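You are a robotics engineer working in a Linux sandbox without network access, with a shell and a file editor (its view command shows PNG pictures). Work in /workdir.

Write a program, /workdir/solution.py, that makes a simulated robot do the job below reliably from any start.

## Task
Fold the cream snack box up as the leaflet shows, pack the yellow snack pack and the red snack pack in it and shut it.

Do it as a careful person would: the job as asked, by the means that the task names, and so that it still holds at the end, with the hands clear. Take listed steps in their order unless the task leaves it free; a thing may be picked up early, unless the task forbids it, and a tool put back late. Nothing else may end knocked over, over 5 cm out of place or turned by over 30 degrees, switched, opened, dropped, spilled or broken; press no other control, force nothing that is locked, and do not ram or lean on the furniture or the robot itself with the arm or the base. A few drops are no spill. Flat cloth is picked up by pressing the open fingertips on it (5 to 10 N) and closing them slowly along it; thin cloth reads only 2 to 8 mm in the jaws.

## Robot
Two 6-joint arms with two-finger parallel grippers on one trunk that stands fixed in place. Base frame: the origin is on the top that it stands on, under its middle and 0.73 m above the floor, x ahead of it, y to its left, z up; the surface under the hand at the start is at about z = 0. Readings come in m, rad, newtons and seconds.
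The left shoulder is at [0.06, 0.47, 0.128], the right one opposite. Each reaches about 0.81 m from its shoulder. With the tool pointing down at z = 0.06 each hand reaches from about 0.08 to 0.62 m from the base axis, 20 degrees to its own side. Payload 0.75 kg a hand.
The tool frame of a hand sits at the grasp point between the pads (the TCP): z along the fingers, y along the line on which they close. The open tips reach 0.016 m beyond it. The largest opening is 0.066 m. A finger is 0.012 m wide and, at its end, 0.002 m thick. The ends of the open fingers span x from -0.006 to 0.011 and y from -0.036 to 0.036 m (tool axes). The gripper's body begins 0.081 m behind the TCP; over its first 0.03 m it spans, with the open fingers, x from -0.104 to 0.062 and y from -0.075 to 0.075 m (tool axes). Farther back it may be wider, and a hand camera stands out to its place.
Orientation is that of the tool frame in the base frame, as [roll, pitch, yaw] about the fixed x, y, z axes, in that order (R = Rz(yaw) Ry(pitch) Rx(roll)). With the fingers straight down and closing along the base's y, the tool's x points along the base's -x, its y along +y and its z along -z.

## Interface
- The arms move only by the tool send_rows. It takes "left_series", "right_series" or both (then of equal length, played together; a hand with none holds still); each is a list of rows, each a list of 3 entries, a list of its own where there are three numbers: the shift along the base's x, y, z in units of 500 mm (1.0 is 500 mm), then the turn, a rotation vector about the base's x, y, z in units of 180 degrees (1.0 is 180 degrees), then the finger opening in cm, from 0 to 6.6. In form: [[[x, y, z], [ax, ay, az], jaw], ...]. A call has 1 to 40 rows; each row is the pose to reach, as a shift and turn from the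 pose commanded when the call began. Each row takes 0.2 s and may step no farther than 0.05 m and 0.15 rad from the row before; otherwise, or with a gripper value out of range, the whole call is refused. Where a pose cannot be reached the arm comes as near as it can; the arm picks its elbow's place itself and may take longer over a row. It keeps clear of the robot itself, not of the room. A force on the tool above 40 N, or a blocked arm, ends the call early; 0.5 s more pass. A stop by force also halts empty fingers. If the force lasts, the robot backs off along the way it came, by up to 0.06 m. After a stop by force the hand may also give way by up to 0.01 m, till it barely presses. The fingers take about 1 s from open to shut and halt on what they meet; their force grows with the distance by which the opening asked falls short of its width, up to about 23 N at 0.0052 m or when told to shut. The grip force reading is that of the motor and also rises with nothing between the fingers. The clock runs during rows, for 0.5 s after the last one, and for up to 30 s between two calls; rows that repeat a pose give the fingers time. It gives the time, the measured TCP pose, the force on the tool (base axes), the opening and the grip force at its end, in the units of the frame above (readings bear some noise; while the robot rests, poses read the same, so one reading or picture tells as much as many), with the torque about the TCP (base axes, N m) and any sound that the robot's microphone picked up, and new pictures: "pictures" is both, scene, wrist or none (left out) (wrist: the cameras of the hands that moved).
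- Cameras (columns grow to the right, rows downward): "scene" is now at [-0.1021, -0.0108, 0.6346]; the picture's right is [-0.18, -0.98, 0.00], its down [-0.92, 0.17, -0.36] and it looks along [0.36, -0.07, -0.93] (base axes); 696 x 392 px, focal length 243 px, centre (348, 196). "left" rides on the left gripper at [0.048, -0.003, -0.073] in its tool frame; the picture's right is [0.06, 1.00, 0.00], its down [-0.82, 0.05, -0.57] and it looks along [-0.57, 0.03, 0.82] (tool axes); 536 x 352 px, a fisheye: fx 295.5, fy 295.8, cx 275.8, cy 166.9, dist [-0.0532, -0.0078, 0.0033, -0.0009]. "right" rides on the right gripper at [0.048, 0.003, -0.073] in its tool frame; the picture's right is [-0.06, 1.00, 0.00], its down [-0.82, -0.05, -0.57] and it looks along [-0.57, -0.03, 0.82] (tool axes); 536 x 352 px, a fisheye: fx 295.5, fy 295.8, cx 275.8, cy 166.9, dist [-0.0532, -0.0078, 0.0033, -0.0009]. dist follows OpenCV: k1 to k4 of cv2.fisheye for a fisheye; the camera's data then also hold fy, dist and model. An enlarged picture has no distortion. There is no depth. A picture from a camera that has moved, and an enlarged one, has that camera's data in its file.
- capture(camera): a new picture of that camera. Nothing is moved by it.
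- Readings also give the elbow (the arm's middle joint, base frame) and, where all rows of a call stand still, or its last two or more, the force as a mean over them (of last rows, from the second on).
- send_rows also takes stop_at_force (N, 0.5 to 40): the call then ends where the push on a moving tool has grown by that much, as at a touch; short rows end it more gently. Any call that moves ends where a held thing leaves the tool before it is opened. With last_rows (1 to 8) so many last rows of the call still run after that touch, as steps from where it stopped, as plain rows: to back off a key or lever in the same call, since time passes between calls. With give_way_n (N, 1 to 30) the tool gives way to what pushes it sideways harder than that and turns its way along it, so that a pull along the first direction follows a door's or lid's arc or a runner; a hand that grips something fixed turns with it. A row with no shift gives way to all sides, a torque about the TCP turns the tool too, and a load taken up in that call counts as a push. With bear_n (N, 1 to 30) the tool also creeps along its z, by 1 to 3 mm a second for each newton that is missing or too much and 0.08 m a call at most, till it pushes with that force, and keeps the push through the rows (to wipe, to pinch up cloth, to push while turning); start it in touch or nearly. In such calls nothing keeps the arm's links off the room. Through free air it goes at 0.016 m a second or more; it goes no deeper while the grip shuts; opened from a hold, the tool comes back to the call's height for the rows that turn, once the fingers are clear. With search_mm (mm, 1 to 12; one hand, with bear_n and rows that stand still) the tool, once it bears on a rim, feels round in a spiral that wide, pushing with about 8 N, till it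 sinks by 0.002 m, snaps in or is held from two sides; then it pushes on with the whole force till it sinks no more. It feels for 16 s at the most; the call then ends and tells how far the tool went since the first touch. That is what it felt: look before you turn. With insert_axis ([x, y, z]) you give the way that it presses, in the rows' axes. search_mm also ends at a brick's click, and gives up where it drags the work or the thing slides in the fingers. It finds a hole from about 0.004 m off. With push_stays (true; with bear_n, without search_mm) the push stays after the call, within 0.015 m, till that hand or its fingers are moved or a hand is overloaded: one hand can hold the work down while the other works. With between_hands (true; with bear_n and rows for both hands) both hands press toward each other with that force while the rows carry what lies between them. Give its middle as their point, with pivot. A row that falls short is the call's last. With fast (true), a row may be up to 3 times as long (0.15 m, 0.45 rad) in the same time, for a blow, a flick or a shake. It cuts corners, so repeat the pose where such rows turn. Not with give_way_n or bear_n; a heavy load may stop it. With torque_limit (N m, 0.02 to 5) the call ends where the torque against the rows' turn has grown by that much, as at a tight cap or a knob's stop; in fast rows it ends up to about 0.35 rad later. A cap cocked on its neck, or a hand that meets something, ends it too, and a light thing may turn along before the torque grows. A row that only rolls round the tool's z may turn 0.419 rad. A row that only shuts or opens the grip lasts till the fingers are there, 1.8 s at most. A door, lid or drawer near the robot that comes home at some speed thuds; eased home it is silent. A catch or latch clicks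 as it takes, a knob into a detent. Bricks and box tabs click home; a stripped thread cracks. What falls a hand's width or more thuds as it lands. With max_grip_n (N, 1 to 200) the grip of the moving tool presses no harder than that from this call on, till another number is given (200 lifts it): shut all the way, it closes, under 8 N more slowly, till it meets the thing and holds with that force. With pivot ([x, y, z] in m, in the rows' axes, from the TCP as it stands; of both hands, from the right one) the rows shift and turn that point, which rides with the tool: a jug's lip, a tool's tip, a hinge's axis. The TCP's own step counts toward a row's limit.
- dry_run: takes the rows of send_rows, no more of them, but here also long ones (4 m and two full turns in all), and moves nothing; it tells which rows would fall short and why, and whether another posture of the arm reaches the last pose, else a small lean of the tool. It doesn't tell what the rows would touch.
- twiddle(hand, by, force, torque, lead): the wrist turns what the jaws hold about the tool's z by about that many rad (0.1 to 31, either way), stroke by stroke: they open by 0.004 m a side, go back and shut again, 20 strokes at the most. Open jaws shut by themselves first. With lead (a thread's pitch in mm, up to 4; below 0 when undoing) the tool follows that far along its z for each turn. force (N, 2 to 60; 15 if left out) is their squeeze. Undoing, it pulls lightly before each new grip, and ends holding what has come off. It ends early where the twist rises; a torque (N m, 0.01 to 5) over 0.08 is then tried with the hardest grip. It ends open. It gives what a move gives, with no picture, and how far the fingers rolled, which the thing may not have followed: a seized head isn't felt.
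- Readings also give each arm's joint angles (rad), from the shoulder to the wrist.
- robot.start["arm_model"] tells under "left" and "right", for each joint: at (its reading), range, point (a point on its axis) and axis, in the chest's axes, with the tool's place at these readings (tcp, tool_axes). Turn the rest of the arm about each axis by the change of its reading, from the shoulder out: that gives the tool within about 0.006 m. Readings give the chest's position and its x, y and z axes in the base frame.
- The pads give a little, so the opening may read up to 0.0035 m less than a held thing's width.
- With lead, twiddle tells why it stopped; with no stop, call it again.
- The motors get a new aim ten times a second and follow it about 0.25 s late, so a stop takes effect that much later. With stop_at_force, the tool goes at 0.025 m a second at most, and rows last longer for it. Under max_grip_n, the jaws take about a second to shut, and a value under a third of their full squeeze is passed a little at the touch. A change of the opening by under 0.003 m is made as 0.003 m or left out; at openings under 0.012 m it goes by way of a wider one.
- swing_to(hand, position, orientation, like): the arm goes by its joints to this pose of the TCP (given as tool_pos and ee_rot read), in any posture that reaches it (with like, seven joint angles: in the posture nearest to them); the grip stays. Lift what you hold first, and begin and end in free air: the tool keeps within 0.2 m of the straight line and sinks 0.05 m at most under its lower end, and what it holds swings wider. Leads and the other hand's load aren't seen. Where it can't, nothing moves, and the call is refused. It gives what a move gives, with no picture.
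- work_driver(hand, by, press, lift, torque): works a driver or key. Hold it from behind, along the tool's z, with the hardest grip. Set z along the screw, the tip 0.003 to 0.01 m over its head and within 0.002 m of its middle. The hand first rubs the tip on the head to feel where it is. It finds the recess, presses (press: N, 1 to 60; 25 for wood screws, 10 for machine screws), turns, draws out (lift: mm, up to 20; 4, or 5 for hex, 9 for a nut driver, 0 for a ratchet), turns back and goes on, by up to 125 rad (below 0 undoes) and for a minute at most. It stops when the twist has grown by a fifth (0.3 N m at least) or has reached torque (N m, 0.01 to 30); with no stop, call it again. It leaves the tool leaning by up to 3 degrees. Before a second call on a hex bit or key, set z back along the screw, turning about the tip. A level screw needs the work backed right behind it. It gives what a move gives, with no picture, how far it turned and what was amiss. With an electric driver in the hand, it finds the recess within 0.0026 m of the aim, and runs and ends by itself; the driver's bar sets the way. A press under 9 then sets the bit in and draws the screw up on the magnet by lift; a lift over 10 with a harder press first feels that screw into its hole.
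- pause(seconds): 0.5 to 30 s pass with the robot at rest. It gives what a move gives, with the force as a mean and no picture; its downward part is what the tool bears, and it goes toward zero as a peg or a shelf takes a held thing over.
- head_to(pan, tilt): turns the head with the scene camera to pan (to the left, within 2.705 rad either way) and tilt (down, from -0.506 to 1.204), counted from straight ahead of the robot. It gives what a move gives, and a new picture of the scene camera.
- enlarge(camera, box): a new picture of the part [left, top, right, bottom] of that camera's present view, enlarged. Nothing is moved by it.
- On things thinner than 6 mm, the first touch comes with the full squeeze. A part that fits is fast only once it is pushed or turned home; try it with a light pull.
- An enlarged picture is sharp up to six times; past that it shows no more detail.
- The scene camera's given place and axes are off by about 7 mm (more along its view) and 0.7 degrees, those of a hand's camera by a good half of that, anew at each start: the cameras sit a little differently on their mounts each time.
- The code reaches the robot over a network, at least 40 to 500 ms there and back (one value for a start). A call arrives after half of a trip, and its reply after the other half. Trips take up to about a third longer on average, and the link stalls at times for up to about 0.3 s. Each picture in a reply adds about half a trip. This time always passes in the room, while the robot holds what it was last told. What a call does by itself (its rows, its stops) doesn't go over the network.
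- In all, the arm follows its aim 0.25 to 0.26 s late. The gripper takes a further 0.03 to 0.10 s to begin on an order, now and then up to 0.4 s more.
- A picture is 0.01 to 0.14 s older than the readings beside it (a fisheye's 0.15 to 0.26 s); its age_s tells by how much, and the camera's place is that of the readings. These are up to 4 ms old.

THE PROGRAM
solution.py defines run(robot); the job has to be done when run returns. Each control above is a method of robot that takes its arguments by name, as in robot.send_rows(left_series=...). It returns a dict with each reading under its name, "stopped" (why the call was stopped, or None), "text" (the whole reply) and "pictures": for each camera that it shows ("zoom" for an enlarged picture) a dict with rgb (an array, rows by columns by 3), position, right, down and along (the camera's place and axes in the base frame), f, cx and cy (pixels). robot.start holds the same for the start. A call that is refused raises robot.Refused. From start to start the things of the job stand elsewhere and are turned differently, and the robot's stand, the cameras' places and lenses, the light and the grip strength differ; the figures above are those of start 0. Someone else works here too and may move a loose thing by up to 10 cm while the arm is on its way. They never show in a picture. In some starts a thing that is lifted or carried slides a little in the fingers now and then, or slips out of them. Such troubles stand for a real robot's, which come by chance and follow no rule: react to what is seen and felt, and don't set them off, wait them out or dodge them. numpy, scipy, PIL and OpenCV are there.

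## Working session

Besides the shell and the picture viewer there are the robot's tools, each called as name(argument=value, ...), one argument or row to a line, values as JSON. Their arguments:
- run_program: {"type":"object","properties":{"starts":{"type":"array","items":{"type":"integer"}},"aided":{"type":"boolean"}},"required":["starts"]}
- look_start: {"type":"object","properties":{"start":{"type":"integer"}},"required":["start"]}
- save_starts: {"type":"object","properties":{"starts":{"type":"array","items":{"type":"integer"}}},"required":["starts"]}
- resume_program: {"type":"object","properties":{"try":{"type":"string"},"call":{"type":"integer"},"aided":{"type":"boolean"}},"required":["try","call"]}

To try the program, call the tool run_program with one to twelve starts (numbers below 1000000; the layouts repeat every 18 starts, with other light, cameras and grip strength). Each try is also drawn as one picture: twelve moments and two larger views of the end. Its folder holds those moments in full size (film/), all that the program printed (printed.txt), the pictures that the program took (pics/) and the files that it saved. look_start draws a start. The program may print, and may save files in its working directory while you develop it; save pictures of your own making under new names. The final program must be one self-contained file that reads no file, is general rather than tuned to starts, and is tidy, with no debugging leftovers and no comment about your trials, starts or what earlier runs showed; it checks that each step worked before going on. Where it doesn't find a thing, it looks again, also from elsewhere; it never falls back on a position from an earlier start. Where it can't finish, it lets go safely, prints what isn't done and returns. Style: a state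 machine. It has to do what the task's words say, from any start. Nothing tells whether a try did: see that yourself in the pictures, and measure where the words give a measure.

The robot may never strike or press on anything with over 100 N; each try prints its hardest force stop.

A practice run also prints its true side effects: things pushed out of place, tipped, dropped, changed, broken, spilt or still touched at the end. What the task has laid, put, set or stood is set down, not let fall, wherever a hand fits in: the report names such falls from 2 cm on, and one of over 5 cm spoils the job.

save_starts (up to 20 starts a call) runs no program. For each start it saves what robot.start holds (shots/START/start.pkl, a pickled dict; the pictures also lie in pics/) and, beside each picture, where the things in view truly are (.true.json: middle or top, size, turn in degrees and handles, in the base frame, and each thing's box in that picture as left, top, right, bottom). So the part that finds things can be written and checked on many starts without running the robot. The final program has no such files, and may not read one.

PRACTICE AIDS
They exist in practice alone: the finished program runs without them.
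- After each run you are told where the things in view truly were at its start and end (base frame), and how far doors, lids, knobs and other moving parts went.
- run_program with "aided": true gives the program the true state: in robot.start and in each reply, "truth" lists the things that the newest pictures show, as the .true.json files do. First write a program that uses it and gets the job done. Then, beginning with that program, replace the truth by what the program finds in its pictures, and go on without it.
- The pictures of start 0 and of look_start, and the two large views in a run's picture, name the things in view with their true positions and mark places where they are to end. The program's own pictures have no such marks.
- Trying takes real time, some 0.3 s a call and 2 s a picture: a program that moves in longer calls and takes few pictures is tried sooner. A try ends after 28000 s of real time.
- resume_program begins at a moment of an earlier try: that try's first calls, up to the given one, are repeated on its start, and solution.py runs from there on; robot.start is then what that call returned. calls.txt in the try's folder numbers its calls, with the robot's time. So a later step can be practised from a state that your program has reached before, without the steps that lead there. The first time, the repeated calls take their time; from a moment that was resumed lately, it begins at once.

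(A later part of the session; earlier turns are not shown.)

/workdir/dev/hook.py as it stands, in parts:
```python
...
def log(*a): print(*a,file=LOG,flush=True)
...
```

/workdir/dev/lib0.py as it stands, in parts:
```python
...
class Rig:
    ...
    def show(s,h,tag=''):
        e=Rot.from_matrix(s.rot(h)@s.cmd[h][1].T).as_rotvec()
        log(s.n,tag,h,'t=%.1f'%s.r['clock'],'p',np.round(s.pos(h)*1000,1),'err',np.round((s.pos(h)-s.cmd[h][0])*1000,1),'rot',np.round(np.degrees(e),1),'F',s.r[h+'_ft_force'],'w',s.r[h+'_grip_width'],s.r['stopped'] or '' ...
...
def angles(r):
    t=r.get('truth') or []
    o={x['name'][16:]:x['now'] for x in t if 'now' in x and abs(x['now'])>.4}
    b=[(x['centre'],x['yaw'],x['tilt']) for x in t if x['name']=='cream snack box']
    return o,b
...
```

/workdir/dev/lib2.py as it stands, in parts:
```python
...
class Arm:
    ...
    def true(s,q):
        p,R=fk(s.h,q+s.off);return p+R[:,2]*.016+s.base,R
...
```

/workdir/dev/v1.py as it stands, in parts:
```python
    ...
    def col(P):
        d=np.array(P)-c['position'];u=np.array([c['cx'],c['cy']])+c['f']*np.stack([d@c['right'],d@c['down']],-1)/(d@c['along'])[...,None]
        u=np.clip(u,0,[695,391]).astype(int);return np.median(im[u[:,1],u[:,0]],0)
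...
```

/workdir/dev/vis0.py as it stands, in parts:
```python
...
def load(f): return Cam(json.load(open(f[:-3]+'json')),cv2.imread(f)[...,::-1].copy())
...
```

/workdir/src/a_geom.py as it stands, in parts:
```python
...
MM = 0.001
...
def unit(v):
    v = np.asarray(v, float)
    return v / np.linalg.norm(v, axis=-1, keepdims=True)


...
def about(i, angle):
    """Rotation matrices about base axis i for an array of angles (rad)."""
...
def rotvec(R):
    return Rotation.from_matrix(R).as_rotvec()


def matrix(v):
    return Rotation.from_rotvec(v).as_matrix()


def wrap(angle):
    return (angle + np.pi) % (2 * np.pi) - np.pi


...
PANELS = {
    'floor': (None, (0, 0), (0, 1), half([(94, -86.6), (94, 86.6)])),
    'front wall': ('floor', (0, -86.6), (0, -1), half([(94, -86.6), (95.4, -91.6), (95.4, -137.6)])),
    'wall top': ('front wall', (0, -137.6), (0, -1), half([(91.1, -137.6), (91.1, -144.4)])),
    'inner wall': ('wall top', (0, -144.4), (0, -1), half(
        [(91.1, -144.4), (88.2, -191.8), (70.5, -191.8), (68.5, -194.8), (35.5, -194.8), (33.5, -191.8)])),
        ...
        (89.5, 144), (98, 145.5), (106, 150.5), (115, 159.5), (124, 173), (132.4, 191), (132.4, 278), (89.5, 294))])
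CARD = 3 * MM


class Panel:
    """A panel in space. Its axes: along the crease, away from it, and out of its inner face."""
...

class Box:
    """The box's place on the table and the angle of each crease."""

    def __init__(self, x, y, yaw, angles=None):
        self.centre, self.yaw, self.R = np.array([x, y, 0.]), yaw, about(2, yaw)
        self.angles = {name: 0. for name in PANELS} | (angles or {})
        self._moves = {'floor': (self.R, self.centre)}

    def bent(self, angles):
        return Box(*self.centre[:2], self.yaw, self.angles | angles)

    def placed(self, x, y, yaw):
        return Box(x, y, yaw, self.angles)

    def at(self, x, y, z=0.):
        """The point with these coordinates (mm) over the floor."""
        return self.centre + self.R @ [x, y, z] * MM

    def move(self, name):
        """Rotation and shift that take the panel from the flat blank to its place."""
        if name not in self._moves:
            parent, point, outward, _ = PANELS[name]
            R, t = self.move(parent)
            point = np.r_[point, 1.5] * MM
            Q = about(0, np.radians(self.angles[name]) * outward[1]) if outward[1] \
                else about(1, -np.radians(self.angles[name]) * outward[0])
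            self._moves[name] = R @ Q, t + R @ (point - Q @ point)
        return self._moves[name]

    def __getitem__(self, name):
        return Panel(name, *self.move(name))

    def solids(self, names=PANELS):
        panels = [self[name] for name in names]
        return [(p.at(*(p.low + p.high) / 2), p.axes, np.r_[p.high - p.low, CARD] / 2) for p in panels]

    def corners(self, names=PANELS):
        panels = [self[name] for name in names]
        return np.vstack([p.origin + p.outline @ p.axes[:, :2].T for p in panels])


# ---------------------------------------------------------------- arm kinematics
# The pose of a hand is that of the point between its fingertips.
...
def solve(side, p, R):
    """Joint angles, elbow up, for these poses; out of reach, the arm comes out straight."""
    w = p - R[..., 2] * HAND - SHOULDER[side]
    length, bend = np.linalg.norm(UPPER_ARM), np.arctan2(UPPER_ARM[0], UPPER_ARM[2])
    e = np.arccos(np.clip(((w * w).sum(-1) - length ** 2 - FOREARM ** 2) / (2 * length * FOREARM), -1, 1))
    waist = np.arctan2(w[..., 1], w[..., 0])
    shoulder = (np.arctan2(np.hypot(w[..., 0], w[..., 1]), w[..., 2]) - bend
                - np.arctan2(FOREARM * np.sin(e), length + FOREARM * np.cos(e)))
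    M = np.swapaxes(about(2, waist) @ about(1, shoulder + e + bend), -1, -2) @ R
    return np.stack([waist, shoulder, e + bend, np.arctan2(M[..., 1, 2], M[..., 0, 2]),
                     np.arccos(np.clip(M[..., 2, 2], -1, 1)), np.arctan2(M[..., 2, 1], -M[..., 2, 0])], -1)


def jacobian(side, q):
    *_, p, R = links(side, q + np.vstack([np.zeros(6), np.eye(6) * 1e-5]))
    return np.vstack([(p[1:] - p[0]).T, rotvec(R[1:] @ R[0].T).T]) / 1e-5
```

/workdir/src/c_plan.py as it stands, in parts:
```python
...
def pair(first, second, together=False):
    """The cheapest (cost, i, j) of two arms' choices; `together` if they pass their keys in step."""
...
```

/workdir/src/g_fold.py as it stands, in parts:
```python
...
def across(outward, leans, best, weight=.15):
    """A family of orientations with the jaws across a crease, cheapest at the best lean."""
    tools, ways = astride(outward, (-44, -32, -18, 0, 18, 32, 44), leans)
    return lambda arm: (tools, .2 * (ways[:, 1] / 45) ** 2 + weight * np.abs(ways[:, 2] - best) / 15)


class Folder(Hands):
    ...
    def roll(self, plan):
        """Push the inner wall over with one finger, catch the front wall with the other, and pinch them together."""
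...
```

```bash
cd /workdir; python3 - <<'E'
p='src/a_geom.py';s=open(p).read()
a=s.index('class Box:');b=s.index('# ---------------------------------------------------------------- arm kinematics')
s=s[:a]+'''class Box:
    """The box's place on the table and the angle of each crease; arrays stand for many boxes at once."""

    def __init__(self, x, y, yaw, angles=None):
        self.centre, self.yaw, self.R = np.stack([x, y, 0 * x], -1), yaw, about(2, yaw)
        self.angles = {name: 0. for name in CREASES} | (angles or {})
        self._moves = {'floor': (self.R, self.centre)}

    @staticmethod
    def of(state):
        return Box(*state.T[:3], dict(zip(CREASES, state.T[3:])))

    def state(self):
        return np.r_[self.centre[:2], self.yaw, [self.angles[name] for name in CREASES]]

    def bent(self, angles):
        return Box(*self.centre[:2], self.yaw, self.angles | angles)

    def placed(self, x, y, yaw):
        return Box(x, y, yaw, self.angles)

    def toward(self, goal, t):
        """The box a part of the way to the goal's place."""
        return self.placed(*(self.centre + (goal.centre - self.centre) * t)[:2], self.yaw + wrap(goal.yaw - self.yaw) * t)

    def at(self, x, y, z=0.):
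        """The point with these coordinates (mm) over the floor."""
        return self.centre + self.R @ [x, y, z] * MM

    def bend(self, names):
        return sum(self.angles[name] for name in names)

    def move(self, name):
        """Rotation and shift that take the panel from the flat blank to its place."""
        if name not in self._moves:
            parent, point, outward, _ = PANELS[name]
            R, t = self.move(parent)
            point = np.r_[point, 1.5] * MM
            Q = about(0, np.radians(self.angles[name]) * outward[1]) if outward[1] \\
                else about(1, -np.radians(self.angles[name]) * outward[0])
            self._moves[name] = R @ Q, t + apply(R, point - Q @ point)
        return self._moves[name]

    def moves(self):
        rotations, shifts = zip(*map(self.move, PANELS))
        return np.stack(rotations, -3), np.stack(shifts, -2)

    def __getitem__(self, name):
        return Panel(name, *self.move(name))

    def solids(self, names=PANELS):
        panels = [self[name] for name in names]
        return [(p.at(*(p.low + p.high) / 2), p.axes, np.r_[p.high - p.low, CARD] / 2) for p in panels]

    def corners(self, names=PANELS):
        panels = [self[name] for name in names]
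        return np.vstack([p.origin + p.outline @ p.axes[:, :2].T for p in panels])

    def rim(self):
        """Points along all edges of the card, the ways out of the card there, and its inner normals."""
        R, t = (part[..., RIM_PANEL, :, :] if part.ndim > self.R.ndim else part[..., RIM_PANEL, :] for part in self.moves())
        return apply(R, RIM_AT) + t, apply(R, RIM_OUT), R[..., 2]


def rim_points(spacing=6):
    """Rows of panel index, whether on its crease, point and outward direction, round each panel."""
    for i, (name, (parent, point, outward, outline)) in enumerate(PANELS.items()):
        corners = np.array(outline, float)
        children = [(at, out) for above, at, out, _ in PANELS.values() if above == name]
        for a, b in zip(corners, np.roll(corners, -1, 0)):
            middle, n = (a + b) / 2, int(np.linalg.norm(b - a) / spacing + .3)
            out = unit([b[1] - a[1], a[0] - b[0], 0]) * np.sign(cv2.contourArea(np.float32(corners), True))
            if parent and all(abs((middle - at) @ way) > .1 for at, way in children):
                crease = abs((middle - point) @ outward) < .1
                n //= 1 + crease
                yield from ((i, crease, np.r_[a + (b - a) * (k + .5) / n, 1.5] * MM, out) for k in range(n))


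RIM_PANEL, RIM_CREASE, RIM_AT, RIM_OUT = map(np.array, zip(*rim_points()))


'''+s[b:]
s=s.replace("CARD = 3 * MM\n","""CREASES = list(PANELS)[1:]
FRONT = ['front wall', 'wall top', 'inner wall']
LID = ['back wall', 'lid', 'lid flap']
CARD = 3 * MM


def family(name):
    return [name] + [n for child in PANELS if PANELS[child][0] == name for n in family(child)]
""")
s=s.replace("def wrap(angle):","def apply(R, v):\n    return np.einsum('...ij,...j->...i', R, v)\n\n\ndef wrap(angle):")
# faster kinematics
a=s.index("    M = np.swapaxes(about(2, waist)");b=s.index("def jacobian")
s=s[:a]+'''    c, s, pitch = np.cos(waist)[..., None], np.sin(waist)[..., None], (shoulder + e + bend)[..., None]
    ahead, side = c * R[..., 0, :] + s * R[..., 1, :], c * R[..., 1, :] - s * R[..., 0, :]
    under, along = np.cos(pitch) * ahead - np.sin(pitch) * R[..., 2, :], np.sin(pitch) * ahead + np.cos(pitch) * R[..., 2, :]
    return np.stack([waist, shoulder, e + bend, np.arctan2(side[..., 2], under[..., 2]),
                     np.arccos(np.clip(along[..., 2], -1, 1)), np.arctan2(along[..., 1], -along[..., 0])], -1)


'''+s[b:]
s=s.replace("""        R, t = (part[..., RIM_PANEL, :, :] if part.ndim > self.R.ndim else part[..., RIM_PANEL, :] for part in self.moves())
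        return apply(R, RIM_AT) + t, apply(R, RIM_OUT), R[..., 2]""","""        R, t = self.moves()
        R, t = R[..., RIM_PANEL, :, :], t[..., RIM_PANEL, :]
        return apply(R, RIM_AT) + t, apply(R, RIM_OUT), R[..., 2]""")
open(p,'w').write(s)
E
cat > src/d_see.py <<'E'


# ---------------------------------------------------------------- pictures
# Pixels and directions in a picture are complex numbers: column + 1j * row.

class View:
    """A picture, the camera that took it, and the edges in it."""

    def __init__(self, picture, p=None, R=None):
        self.picture, self.rgb = picture, np.ascontiguousarray(picture['rgb'])
        self.p, self.R = self.given(picture) if p is None else (p, R)
        self.free = np.ones(self.rgb.shape[:2], np.uint8)
        smooth = cv2.GaussianBlur(np.log(self.rgb + np.float32(25)), (0, 0), .7)
        slopes = (np.gradient(smooth, axis=1) + 1j * np.gradient(smooth, axis=0)) ** 2
        self.slopes, self.power, self.fields = slopes.sum(2), np.abs(slopes).sum(2), {}

    @staticmethod
    def given(picture):
        axes = np.column_stack([picture[axis] for axis in ('right', 'down', 'along')])
        return np.array(picture['position'], float), matrix(rotvec(axes))

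    def pose(self, mount):
        """The camera's pose once it is shifted and turned a little in its own axes."""
        return self.p + mount[..., :3] @ self.R.T, self.R @ matrix(mount[..., 3:])

    def project(self, points, mount=None):
        p, R = (self.p, self.R) if mount is None else self.pose(mount)
        d, lens = (points - p[..., None, :]) @ R, self.picture
        u = d[..., 0] + 1j * d[..., 1]
        if lens.get('model') == 'fisheye':
            angle = np.minimum(np.arctan2(np.abs(u), d[..., 2]), 1.5)
            u = u / (np.abs(u) + 1e-12) * angle * np.polyval([*lens['dist'][::-1], 1], angle ** 2)
        else:
            u = u / np.maximum(d[..., 2], 1e-3)
        return u.real * lens['f'] + lens['cx'] - .5 + 1j * (u.imag * lens.get('fy', lens['f']) + lens['cy'] - .5)

    def pixel(self, point):
        """How long a pixel is at that point."""
        return np.linalg.norm(point - self.p) / self.picture['f']

    def normals(self, points, tangents):
        return 1j * np.exp(1j * np.angle(self.project(points + tangents * 1e-4) - self.project(points)))

    @staticmethod
    def read(image, u):
        flat = u.ravel()
        flat = np.r_[flat, np.zeros(-len(flat) % 1024)].reshape(-1, 1024)
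        values = cv2.remap(image, np.float32(flat.real), np.float32(flat.imag), cv2.INTER_LINEAR)
        return values.reshape(flat.size, *image.shape[2:])[:u.size].reshape(u.shape + image.shape[2:])

    def edges(self, u, normals, blur=0., faint=.035):
        """How clearly an edge with this normal runs through each pixel: 1 at most, below 0 if it runs across."""
        if (blur, faint) not in self.fields:
            field = self.slopes / (self.power + faint ** 2) * self.free
            field = np.float32(np.dstack([field.real, field.imag]))
            self.fields[blur, faint] = cv2.GaussianBlur(field, (0, 0), blur) * np.hypot(1, blur * .7) if blur else field
        field, doubled = self.read(self.fields[blur, faint], u), normals * normals
        return np.minimum(field[..., 0] * doubled.real + field[..., 1] * doubled.imag, 1)

    def hide(self, centres, radii):
        """Mark what a row of spheres covers, together with the gaps between them."""
        depth = (centres - self.p) @ self.R[:, 2]
        u, r = self.project(centres)[depth > .03], (radii * self.picture['f'] / depth)[depth > .03]
        rings = (u[:, None] + r[:, None] * np.exp(1j * np.arange(12) * np.pi / 6)).ravel()
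        if len(rings):
            cv2.fillConvexPoly(self.free, cv2.convexHull(np.int32(np.column_stack([rings.real, rings.imag]))), 0)

    def top(self, centre, reach, step):
        """The level plane through the centre as seen from above, rows along x; and its points."""
        steps = np.arange(-reach, reach, step)
        points = centre + steps[:, None, None] * X + steps[:, None] * Y
        return self.read(self.rgb, self.project(points)), points


# ---------------------------------------------------------------- the box in a picture

FLAT_LOW, FLAT_HIGH = (np.array([pick(outline, 0) for *_, outline in PANELS.values()])[:, None] * MM for pick in (np.min, np.max))


class Outline:
    """The card's edges as a view would show them: where the face ends, and how wide the cut face is beside it."""

    def __init__(self, view, box):
        points, out, inner = box.rim()
        self.side = np.sign(((view.p - points) * inner).sum(-1))[..., None]
        self.points, self.tangents = self.face(box), np.cross(inner, out)
        self.at, self.normals = view.project(self.points), view.normals(self.points, self.tangents)
        band = view.project(points - inner * self.side * CARD / 2) - self.at
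        self.band = self.normals * (band / self.normals).real * (((view.p - points) * out).sum(-1) > 0) * ~RIM_CREASE
        R, t = box.moves()
        start, eye = ((p - t[..., None, :]) @ R - Z * CARD / 2 for p in (self.points[..., None, :, :], view.p))
        part = start[..., 2:] / (start[..., 2:] - eye[..., 2:] + 1e-12)
        hit = (start + (eye - start) * part)[..., :2]
        hidden = (((hit > FLAT_LOW) & (hit < FLAT_HIGH)).all(-1) & (part[..., 0] > .002) & (part[..., 0] < 1)).any(-2)
        bends = np.stack([box.yaw * 0] + [np.abs(box.angles[name]) for name in CREASES], -1)[..., RIM_PANEL]
        self.weight = ~hidden * view.read(view.free, self.at) * np.where(RIM_CREASE, .5 * (bends > 35), 1)

    def face(self, box):
        points, out, inner = box.rim()
        return points + (inner * self.side - out * (self.side > 0) * RIM_CREASE[:, None]) * CARD / 2

    def clarity(self, view, blur=0.):
        return (view.edges(self.at, self.normals, blur) + view.edges(self.at + self.band, self.normals, blur)) / 2

    def score(self, view, blur=0.):
        """Edges that show count for this outline, edges that fail to show against it."""
        return (self.weight * (self.clarity(view, blur) - .3)).sum(-1)

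    def share(self, view, names=PANELS):
        """What part of these panels' edges shows where it should, and of how many points."""
        weight = self.weight * np.isin(RIM_PANEL, [list(PANELS).index(name) for name in names])
        return weight @ (self.clarity(view) > .3) / max(weight.sum(), 1), weight.sum()

    def offsets(self, view, reach):
        """How far along its normal each point's edge was found, and how clearly."""
        steps = np.arange(-reach - 1, reach + 1.1, .5)
        u, normals = self.at[:, None] + self.normals[:, None] * steps, self.normals[:, None]
        profile = sum(np.sqrt(np.maximum(view.edges(v, normals, faint=.15), 0)) for v in (u, u + self.band[:, None])) / 2
        before, here, after = profile[:, :-2], profile[:, 1:-1], profile[:, 2:]
        peaks = (here > before) * (here >= after) * np.minimum(here, .45) * (1 - .5 * (steps[1:-1] / (reach + 1)) ** 2)
        pick = np.arange(len(u)), np.argmax(peaks + .1 * here * (peaks > 0), 1)
        a, b, c = before[pick], here[pick], after[pick]
        return steps[1:-1][pick[1]] + .25 * np.clip((a - c) / (a - 2 * b + c - 1e-9), -1, 1), np.clip(peaks[pick] / .15 - .7, 0, 1)


def refine(view, box, spread, reaches, expected=None):
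    """Fit the box's state and then the camera's mount, as far as they have a spread, to the edges.

    The view is moved by the fit. Returns the box and the information matrix of what was fitted.
    """
    free = np.flatnonzero(spread)
    spread, moved = spread[free], np.zeros(6)
    prior = np.r_[(expected or box).state(), moved][free]
    for reach in reaches:
        outline, state = Outline(view, box), np.r_[box.state(), np.zeros(6)]
        offsets, clear = outline.offsets(view, reach)
        trials = state + np.eye(len(state))[free] * 1e-5
        u = view.project(outline.face(Box.of(trials[:, :-6])), trials[:, -6:])
        J = ((u - outline.at) / outline.normals).real.T / 1e-5
        step, off = np.zeros(len(free)), np.r_[box.state(), moved][free] - prior
        for scale in np.geomspace(reach * .7, max(.5, reach * .12), 6):
            weights = outline.weight * clear / (1 + ((J @ step - offsets) / scale) ** 2) ** 2 / (2 * scale) ** 2
            pull = 1 / (spread ** 2 + (off + step) ** 2 / 4)
            information = J.T @ (J * weights[:, None]) + np.diag(pull)
            step = np.linalg.solve(information, J.T @ (weights * offsets) - pull * off)
        state[free] += step
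        box, moved = Box.of(state[:-6]), moved + state[-6:]
        view.p, view.R = view.pose(state[-6:])
    return box, information


def places(xs, ys, yaws):
    return np.stack(np.meshgrid(xs, ys, yaws), -1).reshape(-1, 3)


def around(place, step, n, arm):
    """A grid of places round one, in steps that move a point at that distance from it alike."""
    steps = np.arange(-n, n + 1) * step
    return place + places(steps, steps, steps / arm)


def search(view, points, tangents, candidates, step, keep=12):
    """The places, best first and with their scores, at which these edges of a rigid thing show."""
    def scores(trials, blur):
        R = np.swapaxes(about(2, trials[:, 2]), 1, 2)
        at = points @ R + (trials * [1, 1, 0])[:, None]
        return view.edges(view.project(at), view.normals(at, tangents @ R), round(blur / pixel, 1)).mean(1)

    pixel, arm = view.pixel(candidates.mean(0) * [1, 1, 0]), np.linalg.norm(points[:, :2], axis=1).mean()
    coarse, found = np.concatenate([scores(part, step * .6) for part in np.array_split(candidates, len(candidates) // 2000 + 1)]), []
    for _ in range(keep):
        place = candidates[np.argmax(coarse)]
        coarse[np.linalg.norm((candidates - place) * [1, 1, arm], axis=1) < 2.5 * step] = -1
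        for fine in step / 2, step / 4, step / 8:
            trials = around(place, fine, 2, arm)
            values = scores(trials, max(fine * .6, pixel / 2))
            place = trials[np.argmax(values)]
        found.append((values.max(), place))
    return sorted(found, key=lambda pair: -pair[0])


def search_box(view, box, candidates, step):
    """The box in the best of these places, its creases as they are."""
    outline = Outline(view, box)
    pick = np.flatnonzero(~RIM_CREASE & (outline.points[:, 2] < .07))[::4]
    found = search(view, (outline.points[pick] - box.centre) @ box.R, outline.tangents[pick] @ box.R, candidates, step)
    return max((box.placed(*place) for _, place in found), key=lambda box: Outline(view, box).score(view, 1.))
E
cat > dev/v2.py <<'E'
import pickle,json,glob,time,sys
for f in ('a_geom','d_see'): exec(open(f'src/{f}.py').read())
np.set_printoptions(precision=1,suppress=True,linewidth=200)
def truth(n):
    T={}
    for f in glob.glob(f'shots/{n}/pics/*.true.json'):
        d=json.load(open(f));d=d if isinstance(d,list) else d.get('things',d)
        for t in d: T[t['name']]=t
    return T
def draw(v,box,k=1):
    o=Outline(v,box);im=cv2.resize(v.rgb[...,::-1],None,fx=k,fy=k,interpolation=cv2.INTER_CUBIC);c=o.clarity(v)
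    for u,w,cc in zip(o.at,o.weight,c):
        if w>0: cv2.circle(im,(int((u.real+.5)*k*16-8),int((u.imag+.5)*k*16-8)),14,(0,200,0) if cc>.3 else (0,0,255),-1,cv2.LINE_AA,4)
    return im
if __name__=='__main__':
  print(len(RIM_AT))
  for n in range(18):
    T=truth(n);v=View(pickle.load(open(f'shots/{n}/start.pkl','rb'))['pictures']['scene']);t=time.time()
    C=places(np.arange(-.05,.36,.02),np.arange(-.4,.41,.02),np.radians(np.arange(0,360,6)))
    b=search_box(v,Box(.15,0.,0.),C,.02);o=Outline(v,b);B=T['cream snack box']
    print(n,(b.centre-B['centre'])[:2]*1e3,'%.1f'%np.degrees(wrap(b.yaw-np.radians(B['yaw']))),'%.2f %d'%o.share(v),'%.1fs'%(time.time()-t),end=' | ' if n%3<2 else '\n')
E
python3 dev/v2.py
```

```text
486
0 [-4. -4.] 0.3 0.76 333 0.6s | 1 [1.  0.5] 0.7 0.72 333 0.5s | 2 [ 2.5 -3. ] -0.4 0.67 333 0.5s
3 [  4.5 -12.5] -0.4 0.74 333 0.5s | 4 [-1.  -2.5] -0.3 0.65 333 0.5s | 5 [-1.5 -2. ] 0.6 0.77 333 0.5s
6 [15.  0.] 0.0 0.72 333 0.5s | 7 [-58.5 412.5] -95.0 0.44 276 0.5s | 8 [ 17. -15.] 0.9 0.69 333 0.5s
9 [ 0.  -6.5] -0.3 0.80 333 0.5s | 10 [-7.5  6. ] 0.2 0.72 333 0.5s | 11 [ -7.5 -16.5] 0.8 0.67 333 0.5s
12 [-5.5  7.5] -0.3 0.77 333 0.5s | 13 [ 2.5 10.5] 0.0 0.79 333 0.5s | 14 [7.  8.5] -0.4 0.84 333 0.5s
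15 [0. 1.] -0.7 0.75 333 0.6s | 16 [-2. -6.] 0.6 0.74 333 0.5s | 17 [-7.5 -1. ] -0.3 0.71 333 0.5s
```

```bash
cd /workdir; cat > dev/v3.py <<'E'
exec(open('dev/v2.py').read().split("if __name__")[0])
rows=[]
for n in (4,5,8,13,14,15):
    D=pickle.load(open(f'runs/074_start{n}/data.pkl','rb'));B=D['T']['cream snack box']
    v=View(D['box']);b=search_box(v,Box(.15,0.,0.),around(np.r_[B['centre'][:2],np.radians(B['yaw'])],.01,3,.2),.01)
    sp=np.r_[.1,.1,1,np.zeros(14),np.zeros(6)];b,_=refine(v,b,sp,(8,5,3));p0=v.p.copy();R0=v.R.copy()
    sp[-6:]=[.005,.005,.007,.01,.01,.01];b,H=refine(v,b,sp,(8,5,3,2,2));o=Outline(v,b);off,cl=o.offsets(v,2);m=(o.weight*cl>.5)
    print(n,(b.centre-B['centre'])[:2]*1e3,'%.1f'%np.degrees(wrap(b.yaw-np.radians(B['yaw']))),'%.2f'%o.share(v)[0],(v.p-p0)*1e3,np.degrees(rotvec(v.R@R0.T)),'res %.2f'%np.median(np.abs(off[m])),np.sqrt(np.diag(np.linalg.inv(H)))[3:]*[1e3,1e3,1e3,573,573,573])
    if n in (4,8): cv2.imwrite(f'pics/b{n}.png',draw(v,b,1))
    # pack labels, in the frame that puts the blank at its true place
    w=View(D['packs'],v.p+(np.array(B['centre'])-b.centre)*[1,1,0],v.R);r=[]
    for k in ('red','yellow'):
        t=D['T'][k+' snack pack'];R=about(2,np.radians(t['yaw']));s=np.arange(-70,70,1)*MM
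        P=np.r_[t['centre'][:2],.031]+(s[35:-35][None,:,None]*X-s[:,None,None]*Y)@R.T
        r.append(w.read(w.rgb,w.project(P)))
    rows+=r
cv2.imwrite('pics/c.png',cv2.resize(np.hstack(rows)[...,::-1],None,fx=1392/840,fy=1392/840))
cv2.imwrite('pics/a.png',np.vstack([np.hstack([cv2.imread(f'pics/b{n}.png') for n in (4,8)]),cv2.imread('pics/c.png')]))
E
python3 dev/v3.py
```

```text
4 [6.2 5.3] 0.2 0.74 [  2.5  -0.  -10.4] [ 0.1 -0.3 -0. ] res 0.22 [5.  4.9 2.2 1.3 2.5 5.4]
5 [-1.5  4.4] 0.2 0.83 [-0.1 -0.   0.5] [0.3 0.  0. ] res 0.15 [5.  4.8 2.2 1.8 2.2 5.4]
8 [ 9.9 -1.6] 0.4 0.91 [  4.3  -0.  -15. ] [0.8 0.2 0.1] res 0.20 [5.  5.  2.2 1.  2.3 5.5]
13 [ 2.4 11. ] -0.1 0.83 [-1.5  0.   7.1] [ 0.1 -0.1  0. ] res 0.15 [5.  4.9 2.3 2.  2.2 5.3]
14 [7.  1.9] -0.1 0.93 [ 0.9  0.  -4.6] [-0.3  0.1 -0. ] res 0.22 [5.  4.8 2.1 1.2 2.3 5.4]
15 [6.9 2. ] -0.8 0.84 [ 2.2  0.  -9.4] [-0.  -0.7 -0. ] res 0.25 [5.  4.9 2.3 1.2 2.5 5.3]
```

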